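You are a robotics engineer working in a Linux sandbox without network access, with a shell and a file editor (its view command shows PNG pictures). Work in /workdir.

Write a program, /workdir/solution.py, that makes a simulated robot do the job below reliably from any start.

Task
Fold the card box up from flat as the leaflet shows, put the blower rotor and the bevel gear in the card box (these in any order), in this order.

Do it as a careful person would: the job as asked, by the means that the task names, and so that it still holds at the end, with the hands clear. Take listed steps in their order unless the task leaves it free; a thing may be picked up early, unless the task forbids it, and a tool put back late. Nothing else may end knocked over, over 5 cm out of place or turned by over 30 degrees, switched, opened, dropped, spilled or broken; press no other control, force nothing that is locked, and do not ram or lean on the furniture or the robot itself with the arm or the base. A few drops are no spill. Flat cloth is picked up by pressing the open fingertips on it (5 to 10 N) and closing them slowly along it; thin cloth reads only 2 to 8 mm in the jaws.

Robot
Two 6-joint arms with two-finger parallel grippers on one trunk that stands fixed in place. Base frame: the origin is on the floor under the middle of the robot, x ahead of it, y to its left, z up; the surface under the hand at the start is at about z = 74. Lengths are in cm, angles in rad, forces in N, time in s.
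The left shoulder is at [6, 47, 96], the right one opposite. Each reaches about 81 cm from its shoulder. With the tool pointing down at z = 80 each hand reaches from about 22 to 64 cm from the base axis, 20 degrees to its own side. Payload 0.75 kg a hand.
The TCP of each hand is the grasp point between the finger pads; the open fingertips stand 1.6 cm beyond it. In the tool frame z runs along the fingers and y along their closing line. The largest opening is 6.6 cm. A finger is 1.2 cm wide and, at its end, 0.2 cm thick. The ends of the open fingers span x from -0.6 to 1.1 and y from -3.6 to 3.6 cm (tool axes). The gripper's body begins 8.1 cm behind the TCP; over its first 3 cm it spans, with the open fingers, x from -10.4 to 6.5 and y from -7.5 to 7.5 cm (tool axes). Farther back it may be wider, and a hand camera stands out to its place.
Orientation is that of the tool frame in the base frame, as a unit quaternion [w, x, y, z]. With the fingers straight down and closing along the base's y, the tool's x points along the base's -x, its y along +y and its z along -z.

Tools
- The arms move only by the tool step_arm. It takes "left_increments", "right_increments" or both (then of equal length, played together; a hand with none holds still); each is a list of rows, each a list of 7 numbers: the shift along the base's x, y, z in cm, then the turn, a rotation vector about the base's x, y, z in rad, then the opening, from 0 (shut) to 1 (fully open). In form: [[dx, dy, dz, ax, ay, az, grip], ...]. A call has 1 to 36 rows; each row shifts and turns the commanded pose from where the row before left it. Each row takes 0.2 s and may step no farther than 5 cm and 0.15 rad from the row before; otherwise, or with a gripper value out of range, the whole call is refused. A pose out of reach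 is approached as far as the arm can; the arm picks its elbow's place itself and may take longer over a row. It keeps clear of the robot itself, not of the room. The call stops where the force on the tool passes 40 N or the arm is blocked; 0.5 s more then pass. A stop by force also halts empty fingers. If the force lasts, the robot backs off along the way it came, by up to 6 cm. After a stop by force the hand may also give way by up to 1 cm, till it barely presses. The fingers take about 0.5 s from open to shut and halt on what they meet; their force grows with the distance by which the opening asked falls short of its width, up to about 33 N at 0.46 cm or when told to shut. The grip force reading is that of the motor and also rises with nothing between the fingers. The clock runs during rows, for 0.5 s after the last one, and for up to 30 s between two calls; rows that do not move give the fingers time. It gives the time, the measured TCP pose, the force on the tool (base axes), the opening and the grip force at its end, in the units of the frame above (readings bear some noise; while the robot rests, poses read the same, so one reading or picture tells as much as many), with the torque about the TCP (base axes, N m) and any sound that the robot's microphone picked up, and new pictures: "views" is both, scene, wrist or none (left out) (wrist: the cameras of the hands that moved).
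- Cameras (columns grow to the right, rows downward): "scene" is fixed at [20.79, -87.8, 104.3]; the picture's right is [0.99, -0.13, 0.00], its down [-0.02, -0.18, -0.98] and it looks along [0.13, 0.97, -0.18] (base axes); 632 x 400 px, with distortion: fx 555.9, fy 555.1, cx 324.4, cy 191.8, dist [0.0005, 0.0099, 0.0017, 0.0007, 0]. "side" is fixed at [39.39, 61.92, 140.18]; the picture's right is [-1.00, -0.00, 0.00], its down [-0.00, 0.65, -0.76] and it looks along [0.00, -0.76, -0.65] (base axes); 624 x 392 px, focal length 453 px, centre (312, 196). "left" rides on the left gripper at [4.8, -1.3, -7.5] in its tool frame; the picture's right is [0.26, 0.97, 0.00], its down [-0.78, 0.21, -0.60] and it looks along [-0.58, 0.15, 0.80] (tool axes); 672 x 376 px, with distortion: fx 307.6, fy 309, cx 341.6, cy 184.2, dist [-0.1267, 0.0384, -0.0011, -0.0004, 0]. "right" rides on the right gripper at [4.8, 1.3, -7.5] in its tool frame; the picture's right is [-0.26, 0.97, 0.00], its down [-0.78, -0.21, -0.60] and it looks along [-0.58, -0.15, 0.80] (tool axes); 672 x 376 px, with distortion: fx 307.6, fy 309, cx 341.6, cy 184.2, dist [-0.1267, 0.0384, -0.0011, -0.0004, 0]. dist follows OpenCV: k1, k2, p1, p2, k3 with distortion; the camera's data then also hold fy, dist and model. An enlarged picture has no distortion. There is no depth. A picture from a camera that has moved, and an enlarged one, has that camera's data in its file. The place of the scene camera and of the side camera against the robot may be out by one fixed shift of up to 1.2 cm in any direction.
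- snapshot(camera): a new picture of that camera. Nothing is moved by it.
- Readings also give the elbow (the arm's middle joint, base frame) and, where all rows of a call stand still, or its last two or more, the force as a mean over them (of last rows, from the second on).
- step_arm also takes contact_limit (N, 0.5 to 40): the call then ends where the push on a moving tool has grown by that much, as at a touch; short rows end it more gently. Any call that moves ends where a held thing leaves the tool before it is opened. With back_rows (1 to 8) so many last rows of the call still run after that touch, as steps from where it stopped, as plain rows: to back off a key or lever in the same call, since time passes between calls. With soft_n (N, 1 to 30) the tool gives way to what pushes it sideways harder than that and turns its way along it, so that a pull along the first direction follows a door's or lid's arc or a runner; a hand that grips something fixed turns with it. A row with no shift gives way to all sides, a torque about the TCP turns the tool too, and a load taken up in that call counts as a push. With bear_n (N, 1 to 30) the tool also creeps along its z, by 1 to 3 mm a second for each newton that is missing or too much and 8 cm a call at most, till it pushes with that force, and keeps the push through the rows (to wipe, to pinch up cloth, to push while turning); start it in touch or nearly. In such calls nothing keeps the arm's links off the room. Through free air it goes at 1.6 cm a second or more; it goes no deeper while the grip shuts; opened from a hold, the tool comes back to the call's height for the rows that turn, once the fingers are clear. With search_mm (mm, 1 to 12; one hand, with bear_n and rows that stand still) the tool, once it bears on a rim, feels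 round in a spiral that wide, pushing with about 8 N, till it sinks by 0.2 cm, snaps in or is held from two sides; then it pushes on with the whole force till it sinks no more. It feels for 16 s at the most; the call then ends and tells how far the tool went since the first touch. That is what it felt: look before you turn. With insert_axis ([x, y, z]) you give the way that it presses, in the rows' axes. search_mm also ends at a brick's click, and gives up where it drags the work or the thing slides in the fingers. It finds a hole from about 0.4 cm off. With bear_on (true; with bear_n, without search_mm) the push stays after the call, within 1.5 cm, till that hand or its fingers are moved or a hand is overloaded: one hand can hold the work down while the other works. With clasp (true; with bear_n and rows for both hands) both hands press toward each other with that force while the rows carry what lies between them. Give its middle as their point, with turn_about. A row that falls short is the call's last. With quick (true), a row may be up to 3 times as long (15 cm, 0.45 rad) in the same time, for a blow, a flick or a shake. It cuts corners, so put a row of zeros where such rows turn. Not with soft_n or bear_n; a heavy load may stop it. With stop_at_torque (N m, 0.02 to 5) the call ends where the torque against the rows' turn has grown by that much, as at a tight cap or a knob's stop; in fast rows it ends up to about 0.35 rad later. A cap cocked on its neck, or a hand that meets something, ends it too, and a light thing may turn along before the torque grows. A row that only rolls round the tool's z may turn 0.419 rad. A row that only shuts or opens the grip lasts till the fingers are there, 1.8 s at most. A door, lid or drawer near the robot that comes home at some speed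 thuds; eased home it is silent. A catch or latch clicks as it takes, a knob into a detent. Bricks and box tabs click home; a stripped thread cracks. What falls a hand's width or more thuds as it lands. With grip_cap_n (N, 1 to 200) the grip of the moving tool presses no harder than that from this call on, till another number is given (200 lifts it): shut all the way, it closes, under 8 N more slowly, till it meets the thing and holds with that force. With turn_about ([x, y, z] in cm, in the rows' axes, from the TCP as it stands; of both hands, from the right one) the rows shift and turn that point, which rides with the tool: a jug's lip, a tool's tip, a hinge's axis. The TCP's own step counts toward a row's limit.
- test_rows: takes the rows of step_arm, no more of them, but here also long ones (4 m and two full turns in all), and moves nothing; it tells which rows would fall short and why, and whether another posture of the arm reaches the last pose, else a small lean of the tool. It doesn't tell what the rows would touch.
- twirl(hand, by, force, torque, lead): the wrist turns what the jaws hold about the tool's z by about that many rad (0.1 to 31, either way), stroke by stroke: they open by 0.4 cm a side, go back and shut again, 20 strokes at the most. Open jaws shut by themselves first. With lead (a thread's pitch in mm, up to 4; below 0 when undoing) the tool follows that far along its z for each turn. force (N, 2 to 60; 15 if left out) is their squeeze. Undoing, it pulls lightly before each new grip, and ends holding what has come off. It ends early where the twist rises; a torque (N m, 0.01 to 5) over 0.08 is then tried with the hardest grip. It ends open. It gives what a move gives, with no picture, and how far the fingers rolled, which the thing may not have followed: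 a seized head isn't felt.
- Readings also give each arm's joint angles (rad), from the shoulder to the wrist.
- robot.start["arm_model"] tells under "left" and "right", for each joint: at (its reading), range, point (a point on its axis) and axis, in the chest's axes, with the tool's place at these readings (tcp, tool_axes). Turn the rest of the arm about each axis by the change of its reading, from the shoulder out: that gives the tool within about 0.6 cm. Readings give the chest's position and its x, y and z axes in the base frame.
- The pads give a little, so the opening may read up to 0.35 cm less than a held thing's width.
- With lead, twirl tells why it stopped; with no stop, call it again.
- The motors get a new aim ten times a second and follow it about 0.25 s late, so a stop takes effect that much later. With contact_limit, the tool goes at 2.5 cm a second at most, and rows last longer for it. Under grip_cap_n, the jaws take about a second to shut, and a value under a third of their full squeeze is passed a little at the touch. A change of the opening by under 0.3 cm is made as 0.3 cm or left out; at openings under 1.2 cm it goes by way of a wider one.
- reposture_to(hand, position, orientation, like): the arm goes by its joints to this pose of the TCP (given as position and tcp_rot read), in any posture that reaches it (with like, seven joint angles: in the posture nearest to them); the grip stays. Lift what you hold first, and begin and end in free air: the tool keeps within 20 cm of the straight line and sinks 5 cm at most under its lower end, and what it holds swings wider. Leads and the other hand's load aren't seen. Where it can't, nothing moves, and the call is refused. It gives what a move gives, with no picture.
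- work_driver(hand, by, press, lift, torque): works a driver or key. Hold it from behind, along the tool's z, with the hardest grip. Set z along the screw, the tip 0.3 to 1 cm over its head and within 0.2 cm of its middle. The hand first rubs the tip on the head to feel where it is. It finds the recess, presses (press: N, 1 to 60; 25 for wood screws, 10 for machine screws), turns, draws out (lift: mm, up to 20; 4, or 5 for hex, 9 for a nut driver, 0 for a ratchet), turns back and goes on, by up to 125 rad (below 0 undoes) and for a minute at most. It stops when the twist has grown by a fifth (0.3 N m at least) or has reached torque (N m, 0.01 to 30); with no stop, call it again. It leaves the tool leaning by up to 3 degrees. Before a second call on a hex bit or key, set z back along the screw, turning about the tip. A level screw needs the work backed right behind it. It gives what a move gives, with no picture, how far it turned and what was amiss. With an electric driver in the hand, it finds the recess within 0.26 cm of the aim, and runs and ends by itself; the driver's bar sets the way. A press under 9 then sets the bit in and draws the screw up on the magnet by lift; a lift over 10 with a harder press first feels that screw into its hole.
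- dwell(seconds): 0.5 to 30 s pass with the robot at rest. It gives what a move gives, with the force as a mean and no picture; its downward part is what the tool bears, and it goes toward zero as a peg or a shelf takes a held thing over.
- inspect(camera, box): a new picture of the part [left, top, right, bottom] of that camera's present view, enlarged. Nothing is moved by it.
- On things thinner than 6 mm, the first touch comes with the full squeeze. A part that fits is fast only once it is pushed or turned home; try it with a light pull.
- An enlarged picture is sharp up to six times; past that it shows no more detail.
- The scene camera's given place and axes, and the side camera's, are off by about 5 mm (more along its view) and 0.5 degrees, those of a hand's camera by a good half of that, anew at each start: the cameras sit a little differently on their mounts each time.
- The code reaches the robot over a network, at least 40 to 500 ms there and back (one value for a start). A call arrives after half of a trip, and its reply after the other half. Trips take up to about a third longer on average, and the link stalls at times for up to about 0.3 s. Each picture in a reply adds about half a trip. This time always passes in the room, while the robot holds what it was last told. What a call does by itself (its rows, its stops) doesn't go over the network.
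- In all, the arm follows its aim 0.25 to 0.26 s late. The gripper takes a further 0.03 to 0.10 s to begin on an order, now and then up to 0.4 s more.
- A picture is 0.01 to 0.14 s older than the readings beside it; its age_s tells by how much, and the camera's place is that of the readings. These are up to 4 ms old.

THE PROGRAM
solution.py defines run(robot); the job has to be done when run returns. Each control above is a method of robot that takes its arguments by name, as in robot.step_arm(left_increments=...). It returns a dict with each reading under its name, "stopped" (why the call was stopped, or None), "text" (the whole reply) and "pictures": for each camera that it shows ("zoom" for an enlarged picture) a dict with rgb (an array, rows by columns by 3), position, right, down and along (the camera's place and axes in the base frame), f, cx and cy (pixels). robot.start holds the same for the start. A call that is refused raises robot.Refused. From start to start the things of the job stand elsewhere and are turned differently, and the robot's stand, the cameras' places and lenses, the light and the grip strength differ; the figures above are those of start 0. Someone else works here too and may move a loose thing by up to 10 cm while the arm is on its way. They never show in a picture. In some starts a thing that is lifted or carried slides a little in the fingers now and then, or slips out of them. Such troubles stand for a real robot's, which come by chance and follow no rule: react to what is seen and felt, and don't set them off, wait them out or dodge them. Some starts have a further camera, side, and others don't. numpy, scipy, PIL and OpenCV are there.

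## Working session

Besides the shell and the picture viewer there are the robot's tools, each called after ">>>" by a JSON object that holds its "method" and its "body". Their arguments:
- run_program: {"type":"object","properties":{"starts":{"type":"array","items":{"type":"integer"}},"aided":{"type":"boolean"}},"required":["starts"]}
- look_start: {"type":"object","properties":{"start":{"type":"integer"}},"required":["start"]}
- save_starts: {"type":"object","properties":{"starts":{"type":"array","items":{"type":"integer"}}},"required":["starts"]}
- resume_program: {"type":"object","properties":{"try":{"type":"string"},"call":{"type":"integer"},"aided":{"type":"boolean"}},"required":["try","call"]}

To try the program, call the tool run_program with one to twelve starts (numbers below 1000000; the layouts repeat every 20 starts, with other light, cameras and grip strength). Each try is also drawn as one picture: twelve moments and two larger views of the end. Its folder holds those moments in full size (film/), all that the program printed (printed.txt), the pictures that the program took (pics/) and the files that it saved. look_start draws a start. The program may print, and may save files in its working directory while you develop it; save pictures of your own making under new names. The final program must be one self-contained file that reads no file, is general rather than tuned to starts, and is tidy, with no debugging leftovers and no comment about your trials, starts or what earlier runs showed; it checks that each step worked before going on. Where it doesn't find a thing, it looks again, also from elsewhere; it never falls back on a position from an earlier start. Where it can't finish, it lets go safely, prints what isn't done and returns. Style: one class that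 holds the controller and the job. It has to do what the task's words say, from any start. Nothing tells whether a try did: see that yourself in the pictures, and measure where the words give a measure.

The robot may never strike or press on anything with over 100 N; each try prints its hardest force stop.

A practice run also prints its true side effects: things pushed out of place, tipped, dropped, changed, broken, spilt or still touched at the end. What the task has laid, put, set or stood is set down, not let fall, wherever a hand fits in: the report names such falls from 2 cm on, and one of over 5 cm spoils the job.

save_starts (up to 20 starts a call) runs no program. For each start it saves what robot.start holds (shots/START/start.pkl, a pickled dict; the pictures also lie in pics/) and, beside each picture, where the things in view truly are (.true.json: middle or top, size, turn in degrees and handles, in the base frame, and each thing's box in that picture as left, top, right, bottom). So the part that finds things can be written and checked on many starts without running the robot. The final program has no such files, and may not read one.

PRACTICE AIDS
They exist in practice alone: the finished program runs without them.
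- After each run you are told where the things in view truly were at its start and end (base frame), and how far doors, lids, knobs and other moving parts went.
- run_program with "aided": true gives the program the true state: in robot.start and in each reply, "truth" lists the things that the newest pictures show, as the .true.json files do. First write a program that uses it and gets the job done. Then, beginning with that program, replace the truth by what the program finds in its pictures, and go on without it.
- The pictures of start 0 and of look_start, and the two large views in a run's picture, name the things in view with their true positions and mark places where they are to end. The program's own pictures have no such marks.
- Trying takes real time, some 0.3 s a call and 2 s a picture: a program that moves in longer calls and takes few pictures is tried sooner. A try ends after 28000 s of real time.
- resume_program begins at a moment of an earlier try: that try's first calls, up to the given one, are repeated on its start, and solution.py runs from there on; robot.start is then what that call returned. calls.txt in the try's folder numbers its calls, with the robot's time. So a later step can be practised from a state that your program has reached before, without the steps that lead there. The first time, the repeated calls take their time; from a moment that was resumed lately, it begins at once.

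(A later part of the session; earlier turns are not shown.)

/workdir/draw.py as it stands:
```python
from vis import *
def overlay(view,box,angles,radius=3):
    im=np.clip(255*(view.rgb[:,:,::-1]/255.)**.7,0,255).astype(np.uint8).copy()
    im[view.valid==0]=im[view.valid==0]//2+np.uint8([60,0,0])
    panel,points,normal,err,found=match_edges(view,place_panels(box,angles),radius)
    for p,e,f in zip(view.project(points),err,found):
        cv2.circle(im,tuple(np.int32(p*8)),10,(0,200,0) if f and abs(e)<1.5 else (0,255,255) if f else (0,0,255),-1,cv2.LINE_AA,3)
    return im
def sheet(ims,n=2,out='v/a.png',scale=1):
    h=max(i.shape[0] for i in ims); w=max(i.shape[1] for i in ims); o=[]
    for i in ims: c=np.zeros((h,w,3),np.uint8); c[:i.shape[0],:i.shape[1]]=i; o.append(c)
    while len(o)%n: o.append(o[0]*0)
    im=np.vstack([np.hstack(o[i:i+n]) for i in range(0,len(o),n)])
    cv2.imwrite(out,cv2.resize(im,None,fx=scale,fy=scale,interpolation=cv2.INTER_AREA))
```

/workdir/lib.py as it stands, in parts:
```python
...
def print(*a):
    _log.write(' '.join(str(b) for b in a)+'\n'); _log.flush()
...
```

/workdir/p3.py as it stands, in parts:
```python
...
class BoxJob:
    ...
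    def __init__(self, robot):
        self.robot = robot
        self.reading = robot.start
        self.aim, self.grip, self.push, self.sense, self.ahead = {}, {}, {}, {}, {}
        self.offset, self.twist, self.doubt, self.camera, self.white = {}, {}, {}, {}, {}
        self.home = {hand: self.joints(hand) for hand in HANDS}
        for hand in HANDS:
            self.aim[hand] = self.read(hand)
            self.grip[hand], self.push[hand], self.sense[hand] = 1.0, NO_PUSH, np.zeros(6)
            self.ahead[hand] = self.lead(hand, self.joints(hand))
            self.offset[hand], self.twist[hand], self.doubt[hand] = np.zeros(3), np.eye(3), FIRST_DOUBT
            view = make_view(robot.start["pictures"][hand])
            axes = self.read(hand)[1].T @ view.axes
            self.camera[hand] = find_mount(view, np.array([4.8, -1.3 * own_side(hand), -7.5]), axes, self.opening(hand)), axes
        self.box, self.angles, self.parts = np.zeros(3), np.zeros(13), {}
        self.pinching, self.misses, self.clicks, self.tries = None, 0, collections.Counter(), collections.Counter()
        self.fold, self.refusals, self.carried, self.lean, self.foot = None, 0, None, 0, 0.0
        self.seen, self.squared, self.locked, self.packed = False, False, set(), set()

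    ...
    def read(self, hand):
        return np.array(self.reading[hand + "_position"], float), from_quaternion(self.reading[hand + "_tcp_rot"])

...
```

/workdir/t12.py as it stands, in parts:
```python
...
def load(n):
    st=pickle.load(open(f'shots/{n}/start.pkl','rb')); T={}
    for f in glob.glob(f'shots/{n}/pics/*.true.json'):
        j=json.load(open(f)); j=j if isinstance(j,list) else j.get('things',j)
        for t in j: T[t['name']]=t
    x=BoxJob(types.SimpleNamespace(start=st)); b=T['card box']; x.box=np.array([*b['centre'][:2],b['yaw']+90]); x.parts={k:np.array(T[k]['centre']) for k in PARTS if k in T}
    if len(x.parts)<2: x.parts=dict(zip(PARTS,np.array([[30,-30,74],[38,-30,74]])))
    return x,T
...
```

View /workdir/runs/083_start18/film.png

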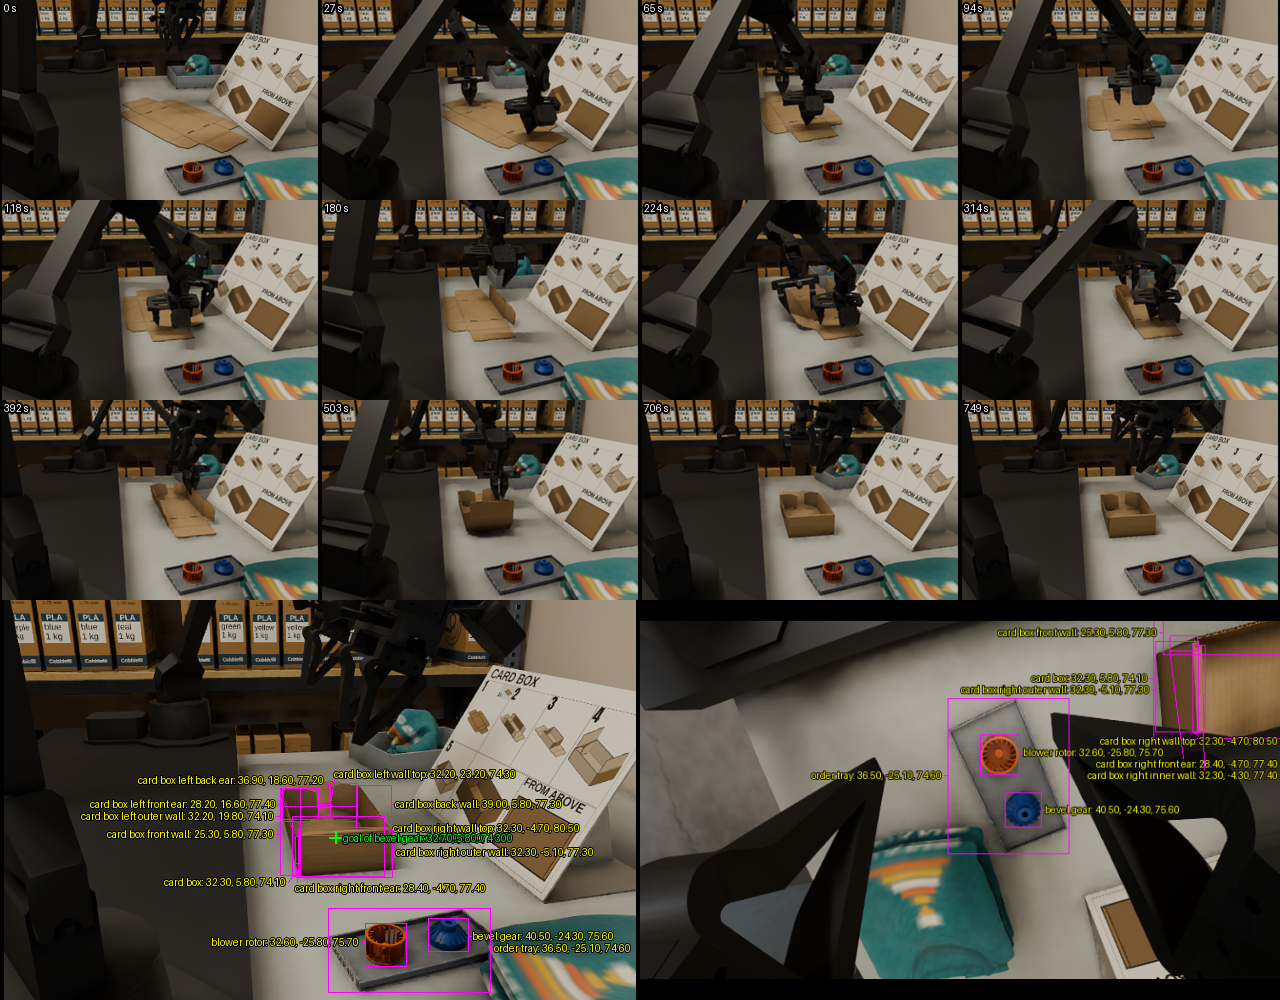

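```bash
cd /workdir && sed -n '/^STEP 12/,/^STEP 17/p' runs/083_start18/log.txt | cut -c1-230; grep -l "tub" shots/*/pics/*.json | head -30; python3 - <<'P'
import json,glob
for s in range(20):
    seen={}
    for f in glob.glob(f'/workdir/shots/{s}/pics/*.true.json'):
        d=json.load(open(f)); d=d if isinstance(d,list) else d.get('things',d)
        for t in d:
            if not t['name'].startswith(('card box','blower','bevel')): seen[(t['name'],tuple(t['centre']))]=t
    print(s,[(k[0],k[1],t.get('size'),t.get('yaw')) for k,t in seen.items() if 'shirt' not in k[0] and 'tray' not in k[0]])
P
```

```text
STEP 12 fold_ear -1 1 call 197 t302 | F83 B88 rf-1 lf-1 rb-13 lb-13 box[39.7 16.9  4. ] t0
 hold [  0.     0.   -24.01] t304 r [-0.3 -9.2  0.1] F [ 4.  7. 23.] op 0.0/22 | F83 B88 rf-1 lf-1 rb-13 lb-13 box[39.7 16.9  4. ] t0
 look33 l 14+98/81 box [ 0.4 -0.4 -1.7] dz -0.07 w [-1.8  0.9 -0.4] F79 B89 rb-8 lb-8
 axes left (90, 12, 12, 0)
   m[0.6 -0.2 0.1] [-3 2 1] [-2.2 14.7 2.3] H[-1.1 -0.1 -0.0] [5 9 25] [0.1 -9.9 0.1] F83 B88 rf-1 lf34 rb-13 lb-13 box[39.7 16.9  4. ] t0
   m[0.5 -0.3 0.2] [-3 2 2] [-1.0 12.5 2.4] H[-1.1 -0.1 -0.0] [3 8 25] [0.2 -9.9 0.1] F82 B88 rf-1 lf73 rb-13 lb-13 box[39.7 16.9  3. ] t0
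   m[0.1 -0.5 0.3] [-3 4 2] [-1.0 9.3 2.3] H[-1.1 -0.1 -0.0] [3 8 25] [0.2 -9.9 0.1] F80 B88 rf-1 lf108 rb-13 lb-13 box[39.7 16.9  3. ] t0
   m[-0.6 -0.4 0.1] [4 -2 -1] [-3.7 6.7 2.2] H[-1.1 -0.1 -0.0] [3 7 25] [0.2 -9.9 0.1] F76 B88 rf-1 lf141 rb-13 lb-13 box[39.7 16.9  3. ] t0
 look34 l 13+86/81 28+103/71 60+101/67 box [ 0.2 -0.5 -2.1] dz -0.15 w [-1.8  1.4 -0.4] F73 B89 lf82 rb-8 lb-8
STEP 13 fold_ear 1 1 call 210 t332 | F76 B88 rf-1 lf84 rb-13 lb-13 box[39.7 16.8  4. ] t0
 hold [  0.     0.   -24.01] t332 r [ 0.2 -9.4  0.1] F [ 2.  6. 25.] op 0.0/22 | F76 B88 rf-1 lf84 rb-13 lb-13 box[39.7 16.8  4. ] t0
 look35 l 12+69/129 box [ 0.2 -0.3 -2.1] dz -0.07 w [-2.1  1.6 -0.4] F74 B88 lf83 rb-8 lb-12
 axes left (90, -12, 12, 0)
   m[-0.6 0.0 -0.1] [6 -1 -3] [3.8 14.8 2.0] H[-1.2 -0.2 0.0] [1 5 25] [0.0 -9.9 0.1] F76 B88 rf-1 lf84 rb-13 lb14 box[39.7 16.8  4. ] t0
   m[-0.2 0.0 -0.2] [5 0 -3] [2.5 12.8 1.9] H[-1.2 -0.2 0.0] [0 5 26] [0.0 -9.9 0.1] F76 B88 rf-1 lf84 rb-13 lb59 box[39.7 16.8  4. ] t0
   m[0.2 1.1 -0.3] [2 6 0] [1.4 11.3 1.7] H[-0.7 -0.5 -0.0] [1 2 26] [0.6 -9.9 0.1] F76 B92 rf-1 lf87 rb-13 lb79 box[40.1 16.5  1. ] t0
  # ['stops so far: 1, the hardest at 40 N', 'stopped in row 4 (right hand): the force on the tool passed its limit at 40 N (the readings are from after the stop); the commanded pose is now the measured one']
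    ~l n4 d[ 0.2 -0.  -7. ] max1.7 F[ 1. -1.  2.] push[0. 0. 0.] at[ 6.7 14.9  2.1]
    ~l n4 d[-3.6 -0.5  0.8] max1.5 F[ 6. -1. -3.] push[-2. -1.  0.] at[ 3.1 15.3  2. ]
    ~l n4 d[-1.5 -2.2 -0. ] max0.7 F[ 5.  0. -3.] push[-1. -2.  0.] at[ 1.8 13.2  1.9]
    ~l n4 d[-0.4 -2.9 -0.4] max0.8 F[1. 6. 0.] push[ 0. -2. -0.] at[ 1.8 11.3  1.7]
    ~l n4 d[ 2.9 -2.8  0.3] max1.2 F[ 4. -0. -0.] push[ 1. -1. -0.] at[ 4.7 10.4  1.9]
FAILED RuntimeError('a move was stopped') ['fold_ear:1033', 'move:644'] F76 B93 rf-1 lf86 rb-13 lb73 Ro1 Lo-4 Lt2 Li1 box[41.7 15.3 -8. ] t1
 pic 36
STEP 14 survey  call 219 t346 | F76 B93 rf-1 lf86 rb-13 lb73 Ro1 Lo-4 Lt2 Li1 box[41.7 15.3 -7. ] t1
 look37 l 22+86/110 49+72/102 59+84/101 box [-0.5 -0.6 -1.2] dz -0.17 w [-1.4  2.6 -0.3] F75 B82 lf80 rb-8 lb41
 look38 l 18+91/138 14+101/145 18+101/141 box [ 0.2 -0.7 -0.3] dz -0.07 w [-0.5  1.7 -0.3] F71 B84 lf83 rb-8 lb85
 look39 r 43+50/74 box [ 0.2 -0.7 -0.3] dz 0.07 w [ 1.8  2.5 -3.8] F71 B84 lf83 rb-8 lb85
 look40 r 333+131/14 box [ 0.2 -0.7 -0.3] dz 0.22 w [ 1.   2.  -4.2] F71 B84 lf83 rb-8 lb85
 part blower rotor 0.95 [ 33.11 -27.14  74.  ] [32.6, -25.8, 75.7]
 part bevel gear 0.84 [ 40.99 -25.95  74.  ] [40.5, -24.3, 75.6]
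STEP 15 straighten 32.5 call 227 t358 | F76 B85 rf-1 lf84 rb-13 lb41 Ro0 Lt1 Li1 box[41.4 15.4 -8. ] t0
 axes left (90, 1, 18)
 look41 l 8+80/126 box [ 0.  -0.4 -1.4] dz 0.04 w [-2.   2.5 -0.3] F73 B86 lf83 rb-8 lb85
 pinched t374 l [7.  3.1 3.4] F [-8.  2.  2.] op 0.2/27 | F76 B88 rf-1 lf84 rb-13 lb41 Lt1 Li1 box[41.9 15.1 -7. ] t0
 carried t378 l [7.2 3.4 3.5] F [ 6. -3.  5.] op 0.2/28 | F76 B90 rf-1 lf84 rb-13 lb41 Lt1 Li1 box[33.4 17.3  3. ] t0
 look42 l 12+110/97 box [-0.  -0.6 -1.8] dz -0.12 w [-2.2  2.3 -0.3] F73 B86 lf83 rb-8 lb85
STEP 16 judge  call 236 t382 | F76 B88 rf-1 lf84 rb-13 lb41 Lt1 Li1 box[33.4 17.3  3. ] t0
 look43 l 13+84/102 11+91/105 13+92/99 box [ 0.1 -0.4 -1.7] dz -0.08 w [-2.3  2.1 -0.4] F73 B88 lf83 rb-8 lb85
STEP 17 fold_ear -1 -1 call 238 t384 | F76 B88 rf-1 lf84 rb-13 lb41 Lt1 Li1 box[33.4 17.3  3. ] t0
0 []
1 []
2 []
3 [('box leaflet', (63.5, 19.4, 87.3), [42.0, 19.3, 26.5], -107.0)]
4 [('box leaflet', (61.3, 18.8, 87.3), [42.0, 19.3, 26.5], -105.0)]
5 []
6 []
7 []
8 []
9 []
10 []
11 []
12 []
13 []
14 []
15 []
16 []
17 []
18 []
19 [('box leaflet', (71.9, 21.2, 87.3), [42.0, 19.3, 26.5], -71.0)]
```

```bash
cd /workdir && ls runs/083_start18/film/ && ls shots/18/pics && python3 - <<'P'
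import cv2,glob,numpy as np
from draw import sheet
fs=sorted(glob.glob('/workdir/runs/083_start18/film/*'))
ims=[]
for f in fs[:12]:
    im=cv2.imread(f); h,w=im.shape[:2]
    im=im[int(h*.15):int(h*.75),int(w*.35):int(w*.85)]
    im=np.clip(255*(im/255.)**.7,0,255).astype(np.uint8)
    ims.append(cv2.putText(cv2.resize(im,None,fx=1.3,fy=1.3),f.split('/')[-1],(3,20),0,.6,(255,255,0),2))
sheet(ims,4,scale=1)
P
sed -n '1,/^STEP 7/p' runs/083_start18/log.txt | cut -c1-200
```

```text
00_0s.png
01_27s.png
02_65s.png
03_94s.png
04_118s.png
05_180s.png
06_224s.png
07_314s.png
08_392s.png
09_503s.png
10_706s.png
11_749s.png
000_left.json
000_left.png
000_left.true.json
000_right.json
000_right.png
000_right.true.json
000_scene.json
000_scene.png
000_scene.true.json
000_side.json
000_side.png
000_side.true.json
STEP 1 survey  call 0 t0 |  box[36.   7.2 31. ] t0
 look1 l 18+6/136 17+26/136 box [ 0.6 -0.1  0. ] dz -0.08 w [-1.2  1.7  0.2] 
 look2 l 13+30/198 13+50/199 box [-0.4 -0.6  0.3] dz 0.25 w [-0.1  2.7 -0.1] 
 aligned [-0.23 -0.72 -2.5 ] [-1.17  1.71 -2.31]
 look3 r 22+15/196 box [-0.2 -0.7 -2.5] dz 0.88 w [ 1.7  4.5 -4.5] 
 look4 r 39+-5/20 box [-0.2 -0.7 -2.5] dz -0.01 w [ 0.5  1.4 -3.3] 
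 part blower rotor 0.96 [ 33.35 -26.93  74.  ] [32.6, -25.8, 75.7]
 part bevel gear 0.83 [ 39.25 -24.82  74.  ] [40.5, -24.3, 75.6]
STEP 2 slide_blank  call 6 t5 |  box[36.   7.2 31. ] t0
 hover left (0, 14) 13
 look5 l 10+63/79 box [-1.1 -0.8 -4.4] dz -0.04 w [-0.6  2.2 -2.6] 
 hover right (0, -14) 13
 look6 r 12+153/86 box [-0.1 -0.2 -0.5] dz 0.24 w [ 1.5  3.3 -4.5] 
STEP 3 survey  call 17 t32 |  box[29.7 16.6 10. ] t0
 look7 l 9+15/133 9+32/133 box [-0.3 -0.6 -2.9] dz 0.02 w [-1.6  2.1 -2.7] 
 look8 l 11+47/192 11+64/192 box [ 0.3 -0.6 -2.3] dz 0.10 w [ 0.2  2.5 -2.6] 
 aligned [ 0.06 -0.56 -1.1 ] [-1.63  2.11 -0.88]
 look9 r 19+6/95 box [ 0.1 -0.6 -1.1] dz 0.27 w [ 1.5  3.9 -3.1] 
 look10 r 49+-3/31 box [ 0.1 -0.6 -1.1] dz 0.24 w [ 2.8  3.7 -3.6] 
 part blower rotor 0.94 [ 32.18 -26.79  74.  ] [32.6, -25.8, 75.7]
 part bevel gear 0.87 [ 39.9  -25.62  74.  ] [40.5, -24.3, 75.6]
STEP 4 slide_blank  call 25 t44 |  box[29.7 16.6 10. ] t0
 hover left (0, 14) 13
 look11 l 8+55/80 box [-0.6 -0.  -2.7] dz -0.01 w [-1.1  1.6 -1.2] 
 hover right (0, -14) 13
 look12 r 11+163/95 box [-0.  -0.   0.4] dz 0.19 w [ 1.7  3.2 -3.2] 
STEP 5 survey  call 36 t68 |  box[33. 17. -1.] t0
 look13 l 13+7/203 145+24/19 box [-0.4 -0.7 -2.3] dz 0.03 w [-1.4  2.7 -1.2] 
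 look14 l 16+16/215 16+35/215 box [-0.  -0.7 -1.5] dz 0.10 w [ 0.1  2.4 -1.2] 
 aligned [-0.17 -0.6  -0.89] [-1.44  2.68  0.19]
 look15 r 19+4/80 box [-0.2 -0.6 -0.9] dz 0.25 w [ 1.5  3.5 -2.3] 
 look16 r 47+-3/20 box [-0.2 -0.6 -0.9] dz 0.21 w [ 3.1  2.5 -2.8] 
 part blower rotor 0.94 [ 32.17 -26.61  74.  ] [32.6, -25.8, 75.7]
 part bevel gear 0.73 [ 40.28 -24.    74.  ] [40.5, -24.3, 75.6]
STEP 6 open_wall 1 call 44 t80 |  box[33. 17. -1.] t0
 hover right (0.5, -13.5) 28
 look17 r 17+53/88 box [-0.3 -0.2 -0.7] dz 0.39 w [ 2.1  2.5 -4.2] 
 hold [  0.     0.   -29.47] t101 r [  0.2 -14.    0.4] F [ 4.  7. 27.] op 6.6/0 |  box[32.5 16.6 -1. ] t0
 axes left (103, 7, 8)
 look18 l 7+48/143 box [ 0.3 -0.2 -2.3] dz 0.19 w [-0.6  2.7 -0.6] 
 down -0.06 t110 l [ 10.2 -10.    0.5] F [-2.  1.  5.] op 6.6/0 |  box[32.5 16.5  0. ] t0
   m[0.0 0.1 0.0] [1 2 2] [9.6 -10.5 0.5] H[-0.3 -0.5 -0.0] [5 12 25] [0.0 -13.8 0.4]  box[32.5 16.5  0. ] t0
   m[0.0 0.1 0.0] [2 7 2] [9.6 -10.5 0.5] H[-0.3 -0.6 0.0] [1 4 30] [0.0 -13.8 0.5]  box[32.5 16.5  0. ] t0
   m[0.0 0.1 0.1] [18 -3 1] [9.6 -10.5 0.5] H[-0.3 -0.6 0.0] [-6 -3 27] [0.0 -13.8 0.5]  box[32.5 16.5  0. ] t0
   m[-0.3 0.4 0.0] [22 -3 -2] [9.6 -10.5 0.5] H[-0.4 -0.5 -0.0] [-9 -8 28] [0.1 -13.8 0.4]  box[32.  16.6  1. ] t0
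   m[-0.3 0.4 0.2] [22 -2 -3] [9.7 -10.4 0.7] H[-0.4 -0.5 -0.0] [-10 -10 27] [0.2 -13.8 0.4] B2 box[31.9 16.6  1. ] t0
   m[-0.3 0.4 0.2] [18 1 -4] [9.7 -10.4 0.9] H[-0.4 -0.5 -0.0] [-10 -10 26] [0.2 -13.8 0.4] B3 box[31.9 16.6  1. ] t0
   m[-0.3 0.5 0.1] [16 2 -4] [9.7 -10.4 1.2] H[-0.4 -0.4 -0.0] [-9 -8 27] [0.2 -13.8 0.4] B6 box[31.9 16.6  1. ] t0
   m[-0.4 0.5 0.2] [17 3 -4] [9.7 -10.4 1.7] H[-0.4 -0.4 -0.0] [-10 -10 25] [0.3 -13.8 0.5] B10 box[31.8 16.7  1. ] t0
   m[-0.4 0.5 0.2] [18 -2 -5] [9.6 -10.4 2.2] H[-0.4 -0.4 -0.0] [-12 -12 26] [0.3 -13.8 0.4] B15 box[31.8 16.7  1. ] t0
   m[-0.4 0.7 0.3] [15 3 -3] [9.2 -10.4 2.9] H[-0.4 -0.3 -0.0] [-13 -11 25] [0.2 -13.8 0.4] B22 box[31.7 16.7  2. ] t0
   m[-0.4 0.6 0.2] [18 -0 -3] [9.0 -10.5 3.4] H[-0.4 -0.3 -0.0] [-13 -13 26] [0.2 -13.8 0.4] B27 box[31.7 16.7  2. ] t0
   m[-0.4 0.6 0.1] [16 1 -1] [8.7 -10.4 3.9] H[-0.4 -0.3 -0.0] [-11 -11 25] [0.2 -13.8 0.4] B32 box[31.7 16.7  2. ] t0
   m[-0.6 0.6 0.4] [15 -1 1] [8.1 -10.4 4.7] H[-0.4 -0.3 -0.0] [-6 -5 25] [0.2 -13.8 0.4] B42 box[31.7 16.7  2. ] t0
   m[-0.5 0.5 0.3] [13 0 1] [7.8 -10.5 5.1] H[-0.4 -0.3 -0.0] [-6 -6 23] [0.2 -13.8 0.4] B45 box[31.7 16.7  2. ] t0
   m[-2.1 -0.6 0.1] [6 -1 1] [5.7 -11.4 5.4] H[-0.4 -0.3 -0.0] [-8 -8 24] [0.2 -13.8 0.4] B19 box[31.7 16.7  2. ] t0
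   m[-2.3 -0.5 -0.3] [6 -3 0] [5.0 -11.3 5.4] H[-0.4 -0.3 -0.0] [-5 -4 22] [0.2 -13.8 0.4] B19 box[31.7 16.7  2. ] t0
 look19 l 16+78/129 16+86/130 17+87/131 box [ 0.3 -0.2 -2. ] dz 0.11 w [-0.8  3.1 -0.7] B17
STEP 7 raise_wall 1 call 79 t126 | B19 box[31.8 16.7  2. ] t0
```

View /workdir/v/a.png

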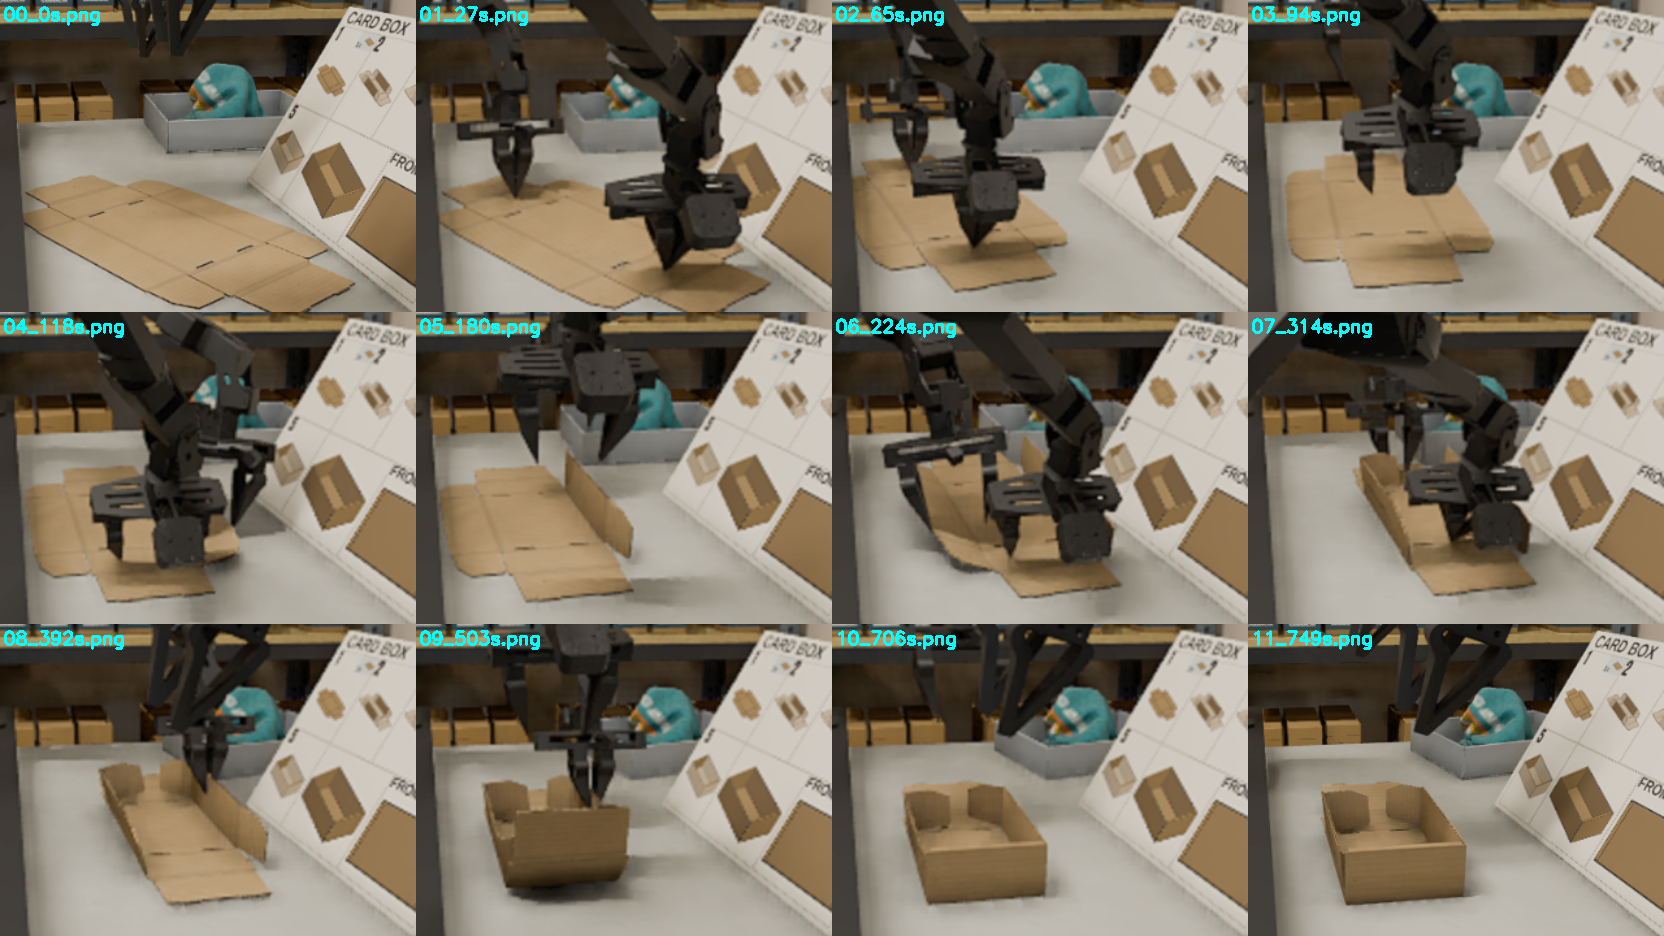

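```bash
cd /workdir && cat > t23.py <<'P'
import pickle,cv2,numpy as np,sys
from draw import sheet
ims=[]
for s in range(20):
    d=pickle.load(open(f'shots/{s}/start.pkl','rb')); c=d['pictures']['scene']
    im=np.clip(255*(c['rgb'][:,:,::-1]/255.)**.7,0,255).astype(np.uint8).copy()
    im=cv2.resize(im,None,fx=3,fy=3,interpolation=cv2.INTER_CUBIC)
    def pr(p):
        q=np.array(p)-c['position']; z=q@c['along']; return (int(3*(c['cx']+c['f']*(q@c['right'])/z)+1),int(3*(c['cy']+c['f']*(q@c['down'])/z)+1))
    for x in (30,40,50,60): cv2.line(im,pr([x,20,74]),pr([x,60,74]),(0,0,255),1)
    for y in (20,30,40,50,60): cv2.line(im,pr([30,y,74]),pr([60,y,74]),(0,0,255) if y!=40 else (255,0,0),1)
    u,v=pr([47,40,74]); x0=max(u-190,0); y0=max(v-150,0); im=im[y0:y0+260,x0:x0+380]
    im=cv2.copyMakeBorder(im,0,260-im.shape[0],0,380-im.shape[1],cv2.BORDER_CONSTANT)
    ims.append(cv2.putText(im,str(s),(3,20),0,.7,(255,255,0),2))
sheet(ims,4,scale=1)
P
python3 t23.py
```

```text
(no output)
```

View /workdir/v/a.png

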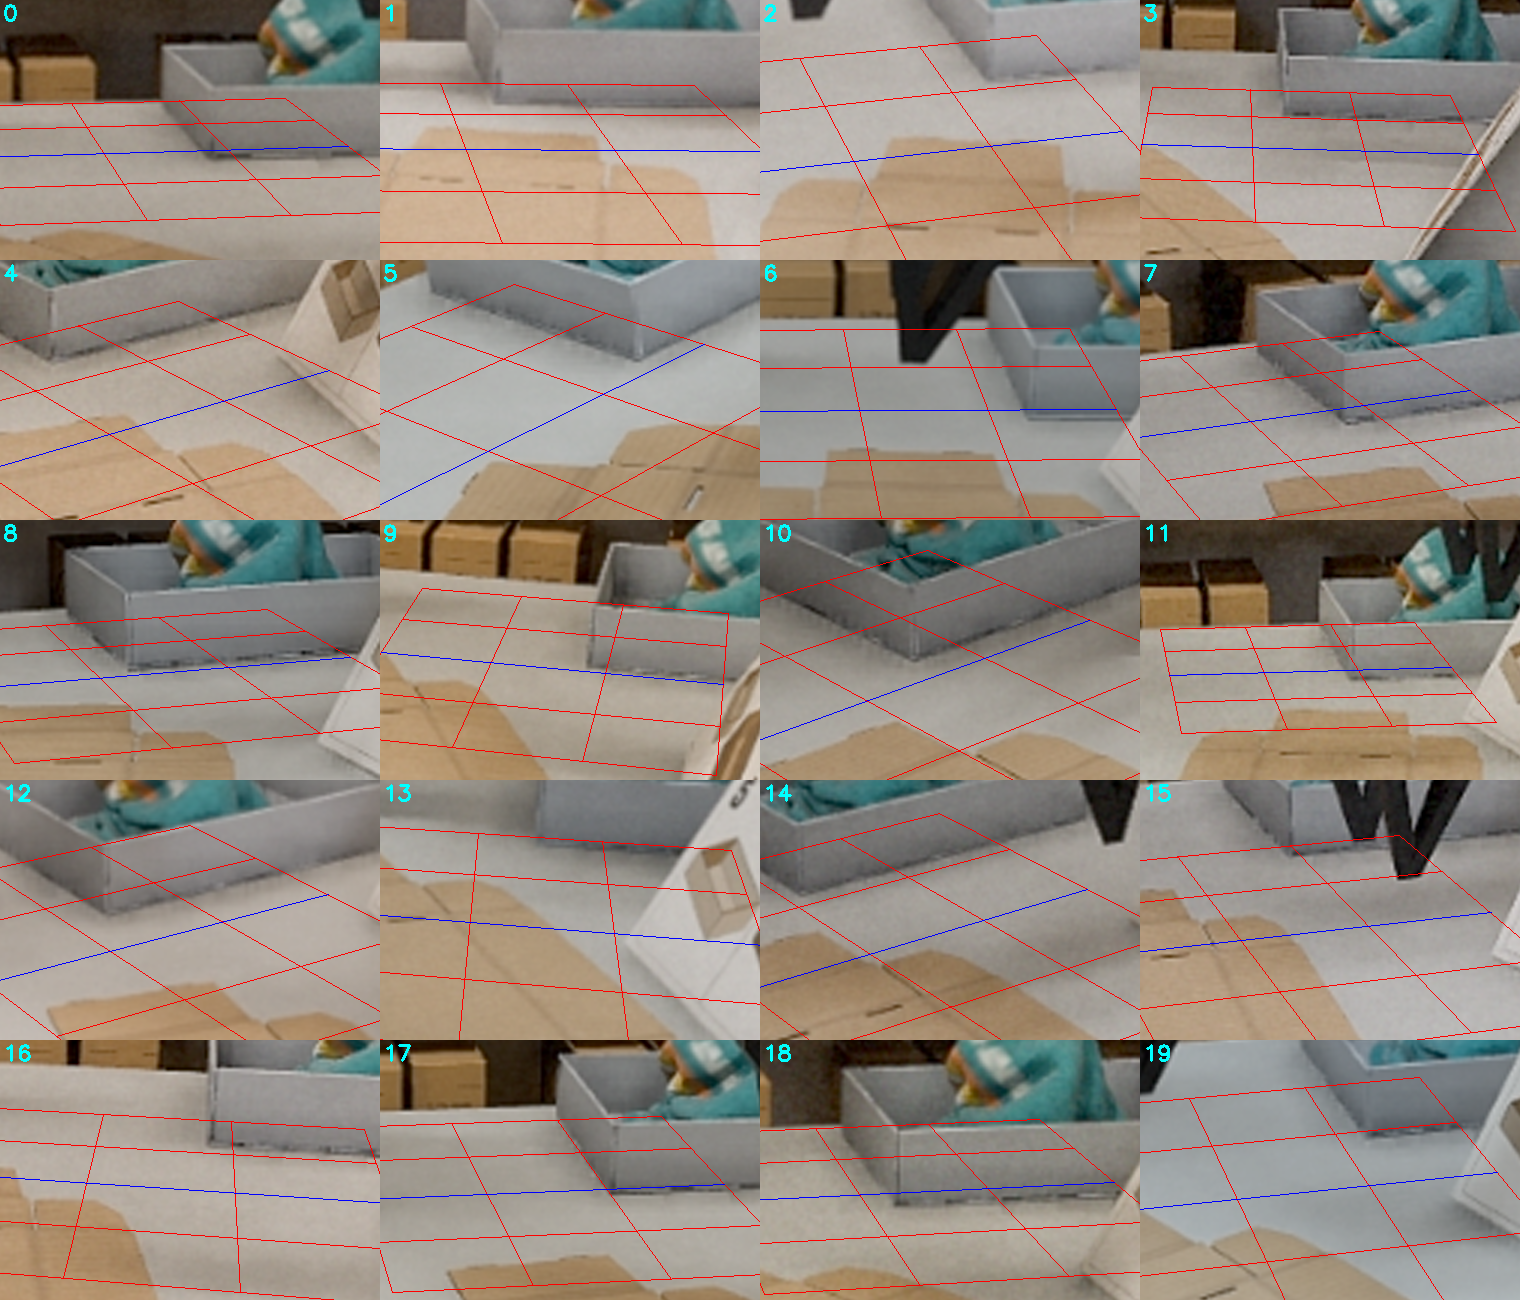

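```bash
cd /workdir && python3 - <<'P'
import json,glob
for s in range(20):
    seen={}
    for f in glob.glob(f'/workdir/shots/{s}/pics/*.true.json'):
        d=json.load(open(f)); d=d if isinstance(d,list) else d.get('things',d)
        for t in d: seen.setdefault(t['name'],[]).append(t)
    sh=[t['centre'] for t in seen.get('folded teal t-shirt',[]) if t['centre'][2]>79][:1]
    print(s,sh,[(n,seen[n][0]['centre'][:2],seen[n][0]['yaw']) for n in ('card box','order tray') if n in seen], [n for n in seen if not n.startswith(('card','order','folded','blower','bevel'))])
P
cat t12.py; grep -n "peak" p3_080.bak | head; for s in 4 8 9 10 11 12 15 16 18 19; do echo "== $s"; awk '/^STEP/{p=($3=="fold_ear"); if(p) printf "\n%s %s: ",$4,$5} p&&/^   m/{gsub(/[\[\]]/," "); printf "(%s %s %s|",$2,$3,$4; for(i=1;i<=NF;i++) if($i~/^[FB][0-9]/) printf " %s",$i; printf ") "}' runs/083_start$s/log.txt; echo; done
```

```text
0 [[57.2, -40.0, 79.2]] [('card box', [35.4, 0.5], -54.0), ('order tray', [35.9, -26.0], -102.0)] []
1 [] [('card box', [38.7, 23.0], -101.0), ('order tray', [28.0, -11.1], -149.0)] []
2 [] [('card box', [41.0, 17.5], -110.0), ('order tray', [38.1, -12.2], -86.0)] []
3 [] [('card box', [26.0, 19.8], -66.0), ('order tray', [25.4, -16.2], -3.0)] ['box leaflet']
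4 [] [('card box', [30.8, 16.9], -103.0)] ['box leaflet']
5 [] [('card box', [42.6, 13.8], -64.0), ('order tray', [43.5, -24.1], -79.0)] []
6 [] [('card box', [42.0, 9.5], -93.0), ('order tray', [36.3, -29.1], -148.0)] []
7 [[57.2, -45.0, 79.2]] [('card box', [40.1, 1.0], -98.0), ('order tray', [30.7, -31.2], -64.0)] []
8 [] [('card box', [28.0, 8.8], -107.0), ('order tray', [30.7, -23.2], -97.0)] []
9 [] [('card box', [34.0, 18.8], -67.0), ('order tray', [41.7, -20.1], -68.0)] []
10 [] [('card box', [35.0, 14.2], -90.0), ('order tray', [35.3, -18.0], -112.0)] []
11 [[57.2, -45.0, 79.2]] [('card box', [40.7, 1.1], -102.0), ('order tray', [33.8, -35.2], -168.0)] []
12 [] [('card box', [31.8, 13.2], -103.0), ('order tray', [27.3, -18.4], -107.0)] []
13 [] [('card box', [35.3, 26.6], -66.0), ('order tray', [25.9, -7.2], -100.0)] []
14 [] [('card box', [33.5, 25.0], -92.0), ('order tray', [22.3, -13.6], 179.0)] []
15 [[57.2, -25.0, 79.2]] [('card box', [29.7, 26.9], -93.0), ('order tray', [31.2, -13.5], -64.0)] []
16 [] [('card box', [32.5, 16.1], -82.0), ('order tray', [32.5, -18.6], 11.0)] []
17 [[57.2, -45.0, 79.2]] [('card box', [42.1, -2.4], -83.0), ('order tray', [31.7, -29.4], 45.0)] []
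18 [] [('card box', [36.0, 7.2], -59.0), ('order tray', [36.5, -25.1], -79.0)] []
19 [] [('card box', [37.6, 17.2], -67.0), ('order tray', [39.7, -15.2], -92.0)] ['box leaflet']
import pickle,json,glob,numpy as np,types,sys
src=''.join(open(f).read() for f in('p1.py','p2.py','p3.py'))
G={'log':lambda *a:None}; exec(src,G); globals().update(G)
np.set_printoptions(precision=1,suppress=True,linewidth=200,legacy='1.25')
def load(n):
    st=pickle.load(open(f'shots/{n}/start.pkl','rb')); T={}
    for f in glob.glob(f'shots/{n}/pics/*.true.json'):
        j=json.load(open(f)); j=j if isinstance(j,list) else j.get('things',j)
        for t in j: T[t['name']]=t
    x=BoxJob(types.SimpleNamespace(start=st)); b=T['card box']; x.box=np.array([*b['centre'][:2],b['yaw']+90]); x.parts={k:np.array(T[k]['centre']) for k in PARTS if k in T}
    if len(x.parts)<2: x.parts=dict(zip(PARTS,np.array([[30,-30,74],[38,-30,74]])))
    return x,T
if __name__=='__main__':
  for n in range(20):
    x,T=load(n); t=T.get('order tray',{})
    print(n,t.get('centre'),t.get('yaw'),[T.get(k,{}).get('centre') for k in PARTS],[round(x.station(a)[1],1) for a in (29,31,33,35,37,38.5,40)])
  x,T=load(1)
  for side in (1,-1):
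    for bx in ((29,31,33,35) if side>0 else (36,37,38.5)):
      for hd in (-10,0,10):
        out=[]
        for lean in (20,28,36,40):
            best=0
            for cy in np.arange(10,30,.5):
                x.box=np.array([bx,cy,hd]); end=-1; index=ear(side,end)
                arc=lambda a:x.on_panel(index,[8.2*side,(10.5+4.6)*end,0],{index:a,wall(side):85})
                ax=x.tool((102-lean)*end,-12*side,lean*end,(lean-12)*end)
                if all(x.reaches('right',x.world(p),ax) for p in (arc(90),arc(136))): best=cy
                elif best: break
            out.append(best)
        print(side,bx,hd,out)
588:    def fold_ear(self, side, end, peak=136):
611:        choice = self.first_reachable(hand, [arc(90), arc(peak) + [0.6, -end, 0]],
617:        for part in np.array_split(np.linspace(-16, peak, 16), 4):
621:        self.move(**{hand: [at(a, 0, 0) for a in np.linspace(peak - 15, 65, 5)]})
== 4

-1 1: (0.3 -0.3 0.2| F83 B84) (0.2 -0.3 0.3| F82 B84) (-0.1 -0.5 0.3| F81 B84) (-0.4 -0.5 0.2| F77 B84) 
1 1: (-0.4 0.0 -0.3| F76 B84) (-0.3 -0.2 -0.2| F76 B84) (0.0 -0.1 -0.1| F76 B82) (0.4 -0.1 0.2| F76 B77) 
-1 -1: (0.5 0.2 0.3| F79 B89) (0.4 0.5 0.4| F79 B90) (-0.0 0.8 0.5| F78 B89) (-0.8 0.8 0.4| F74 B89) 
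1 -1: (-0.6 0.0 -0.5| F74 B89) (-0.7 0.3 -0.5| F74 B89) (-0.2 0.5 0.3| F74 B89) (0.2 0.3 0.5| F74 B89) 
== 8

-1 1: (0.6 -0.2 0.1| F89 B84) (0.6 -0.2 0.2| F86 B84) (0.1 -0.6 0.2| F85 B84) (-0.2 -0.4 0.1| F81 B84) 
1 1: (-0.5 0.0 -0.3| F81 B84) (-0.3 0.0 -0.3| F81 B85) (-0.0 -0.0 -0.3| F81 B83) (0.4 -0.1 0.0| F81 B77) 
-1 -1: (0.6 -0.2 0.2| F81 B90) (0.4 0.2 0.3| F81 B89) (-0.2 0.7 0.3| F81 B89) (-1.0 0.6 0.3| F77 B89) 
1 -1: (-0.3 0.0 -0.4| F77 B89) (-0.4 0.4 -0.4| F77 B88) (-0.0 0.6 0.4| F77 B88) (0.3 0.4 0.6| F77 B88) 
== 9

-1 1: (0.7 -0.2 0.3| F89 B87) (0.6 0.0 0.2| F91 B87) (0.4 -0.5 0.3| F91 B87) (-0.1 -0.3 0.2| F84 B87) 
1 1: (-0.4 0.0 -0.1| F83 B87) (-0.3 -0.3 -0.1| F83 B86) (0.0 -0.4 0.0| F83 B87) (0.6 -0.2 0.1| F83 B80) 
-1 -1: (0.9 0.3 0.2| F81 B88) (0.7 0.5 0.6| F81 B88) (0.1 0.6 0.6| F81 B88) (-0.7 0.7 0.6| F80 B88) 
1 -1: (-0.6 0.1 -0.5| F80 B88) (-0.8 0.5 -0.4| F80 B88) (-0.2 0.7 0.4| F80 B88) (0.1 0.6 0.5| F80 B88) 
== 10

-1 1: (0.4 -0.1 0.2| F87 B86) (0.4 -0.0 0.2| F86 B86) (-0.1 -0.3 0.2| F86 B86) (-0.4 -0.2 -0.0| F80 B86) 
1 1: (-0.7 -0.3 -0.2| F80 B86) (-0.5 -0.5 -0.0| F80 B85) (-0.1 -0.4 -0.0| F80 B85) (0.2 -0.4 0.2| F80 B79) 
-1 -1: (0.6 0.1 0.4| F84 B90) (0.4 0.3 0.4| F83 B89) (-0.1 0.5 0.4| F81 B89) (-0.9 0.8 0.3| F78 B89) 
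1 -1: (-0.5 0.1 -0.7| F78 B89) (-0.7 0.4 -0.5| F78 B88) (-0.1 0.6 0.3| F78 B88) (0.2 0.6 0.5| F78 B88) 
== 11

-1 1: (0.5 -0.2 0.1| F89 B88) (0.4 -0.3 0.1| F88 B88) (-0.0 -0.5 0.1| F88 B88) (-0.3 -0.5 0.1| F82 B88) 
1 1: (-0.5 -0.3 -0.2| F81 B88) (-0.3 -0.5 -0.1| F81 B86) (0.0 -0.4 -0.1| F81 B85) (0.4 -0.5 0.2| F81 B79) 
-1 -1: 
-1 -1: (0.3 -0.0 0.1| F80 B90) (0.2 -0.0 0.0| F85 B90) (-0.1 0.4 0.3| F86 B90) (-0.9 0.6 0.2| F80 B90) 
1 -1: (-0.7 0.1 -0.6| F79 B90) (-0.7 0.4 -0.4| F79 B90) (-0.2 0.7 0.2| F79 B90) (0.0 0.5 0.4| F79 B90) 
== 12

-1 1: (0.5 -0.1 0.2| F89 B84) (0.4 -0.0 0.2| F89 B84) (0.1 -0.4 0.3| F90 B84) (-0.3 -0.4 0.1| F83 B84) 
1 1: (-0.4 -0.0 -0.2| F82 B84) (-0.2 -0.2 -0.1| F82 B83) (0.1 -0.2 -0.0| F82 B82) (0.6 -0.2 0.2| F82 B75) 
-1 -1: (1.2 0.0 0.4| F78 B89) (1.0 0.3 0.5| F79 B88) (0.4 0.5 0.7| F78 B88) (-0.1 0.5 0.5| F78 B88) 
1 -1: (-0.7 0.2 -0.5| F78 B88) (-0.8 0.4 -0.4| F78 B88) (-0.3 0.6 0.5| F78 B88) (-0.0 0.6 0.6| F78 B88) 
== 15

-1 1: (0.5 -0.1 0.0| F86 B87) (0.5 -0.2 0.1| F84 B87) (0.0 -0.6 -0.0| F84 B87) (-0.3 -0.3 -0.1| F80 B87) 
1 1: (-0.6 0.1 -0.3| F79 B87) (-0.5 -0.1 -0.1| F79 B86) (-0.1 -0.2 0.1| F79 B84) (0.3 -0.1 0.2| F79 B79) 
-1 -1: (0.7 0.1 0.4| F83 B89) (0.6 0.2 0.4| F85 B89) (0.2 0.4 0.5| F83 B89) (-0.7 0.6 0.4| F78 B89) 
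1 -1: (-0.8 0.1 -0.6| F78 B89) (-0.9 0.3 -0.5| F78 B89) (-0.4 0.6 0.3| F78 B89) (0.0 0.4 0.5| F78 B89) 
== 16

-1 1: (0.4 -0.2 0.2| F87 B87) (0.3 -0.2 0.2| F86 B87) (-0.1 -0.4 0.2| F84 B87) (-0.4 -0.4 0.0| F81 B87) 
1 1: (-0.5 -0.1 -0.1| F80 B87) (-0.2 -0.1 -0.0| F80 B86) (0.0 -0.3 0.0| F80 B86) (0.4 -0.2 0.3| F80 B79) 
-1 -1: (0.5 0.2 0.2| F83 B90) (0.4 0.3 0.3| F84 B90) (-0.1 0.6 0.3| F83 B90) (-0.8 0.8 0.3| F80 B90) 
1 -1: (-0.7 -0.0 -0.7| F80 B90) (-0.6 0.2 -0.7| F80 B89) (-0.1 0.6 0.3| F80 B89) (0.2 0.5 0.4| F80 B89) 
== 18

-1 1: (0.6 -0.2 0.1| F83 B88) (0.5 -0.3 0.2| F82 B88) (0.1 -0.5 0.3| F80 B88) (-0.6 -0.4 0.1| F76 B88) 
1 1: (-0.6 0.0 -0.1| F76 B88) (-0.2 0.0 -0.2| F76 B88) (0.2 1.1 -0.3| F76 B92) 
-1 -1: (0.6 0.4 0.5| F82 B89) (0.5 0.6 0.6| F83 B89) (0.0 0.6 0.7| F80 B89) (-0.8 0.8 0.5| F76 B88) 
1 -1: (-0.8 0.1 -0.7| F76 B88) (-0.8 0.5 -0.5| F76 B88) (-0.4 0.7 0.3| F76 B88) (0.0 0.5 0.4| F76 B88) 
== 19

-1 1: (0.5 0.0 0.1| F87 B87) (0.3 0.2 0.1| F89 B87) (0.2 -0.5 0.2| F88 B87) (-0.4 -0.4 0.2| F83 B87) 
1 1: (-0.8 -0.2 -0.2| F81 B87) (-0.6 -0.3 -0.2| F81 B87) (-0.2 -0.4 -0.1| F81 B86) (0.1 -0.2 0.0| F81 B81) 
-1 -1: (0.4 0.1 0.3| F81 B90) (0.3 0.4 0.5| F83 B89) (-0.1 0.5 0.5| F83 B89) (-0.9 0.6 0.4| F80 B89) 
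1 -1: (-0.8 0.1 -0.6| F80 B88) (-0.9 0.3 -0.5| F80 B88) (-0.2 0.6 0.3| F80 B88) (-0.0 0.4 0.4| F80 B88) 
```

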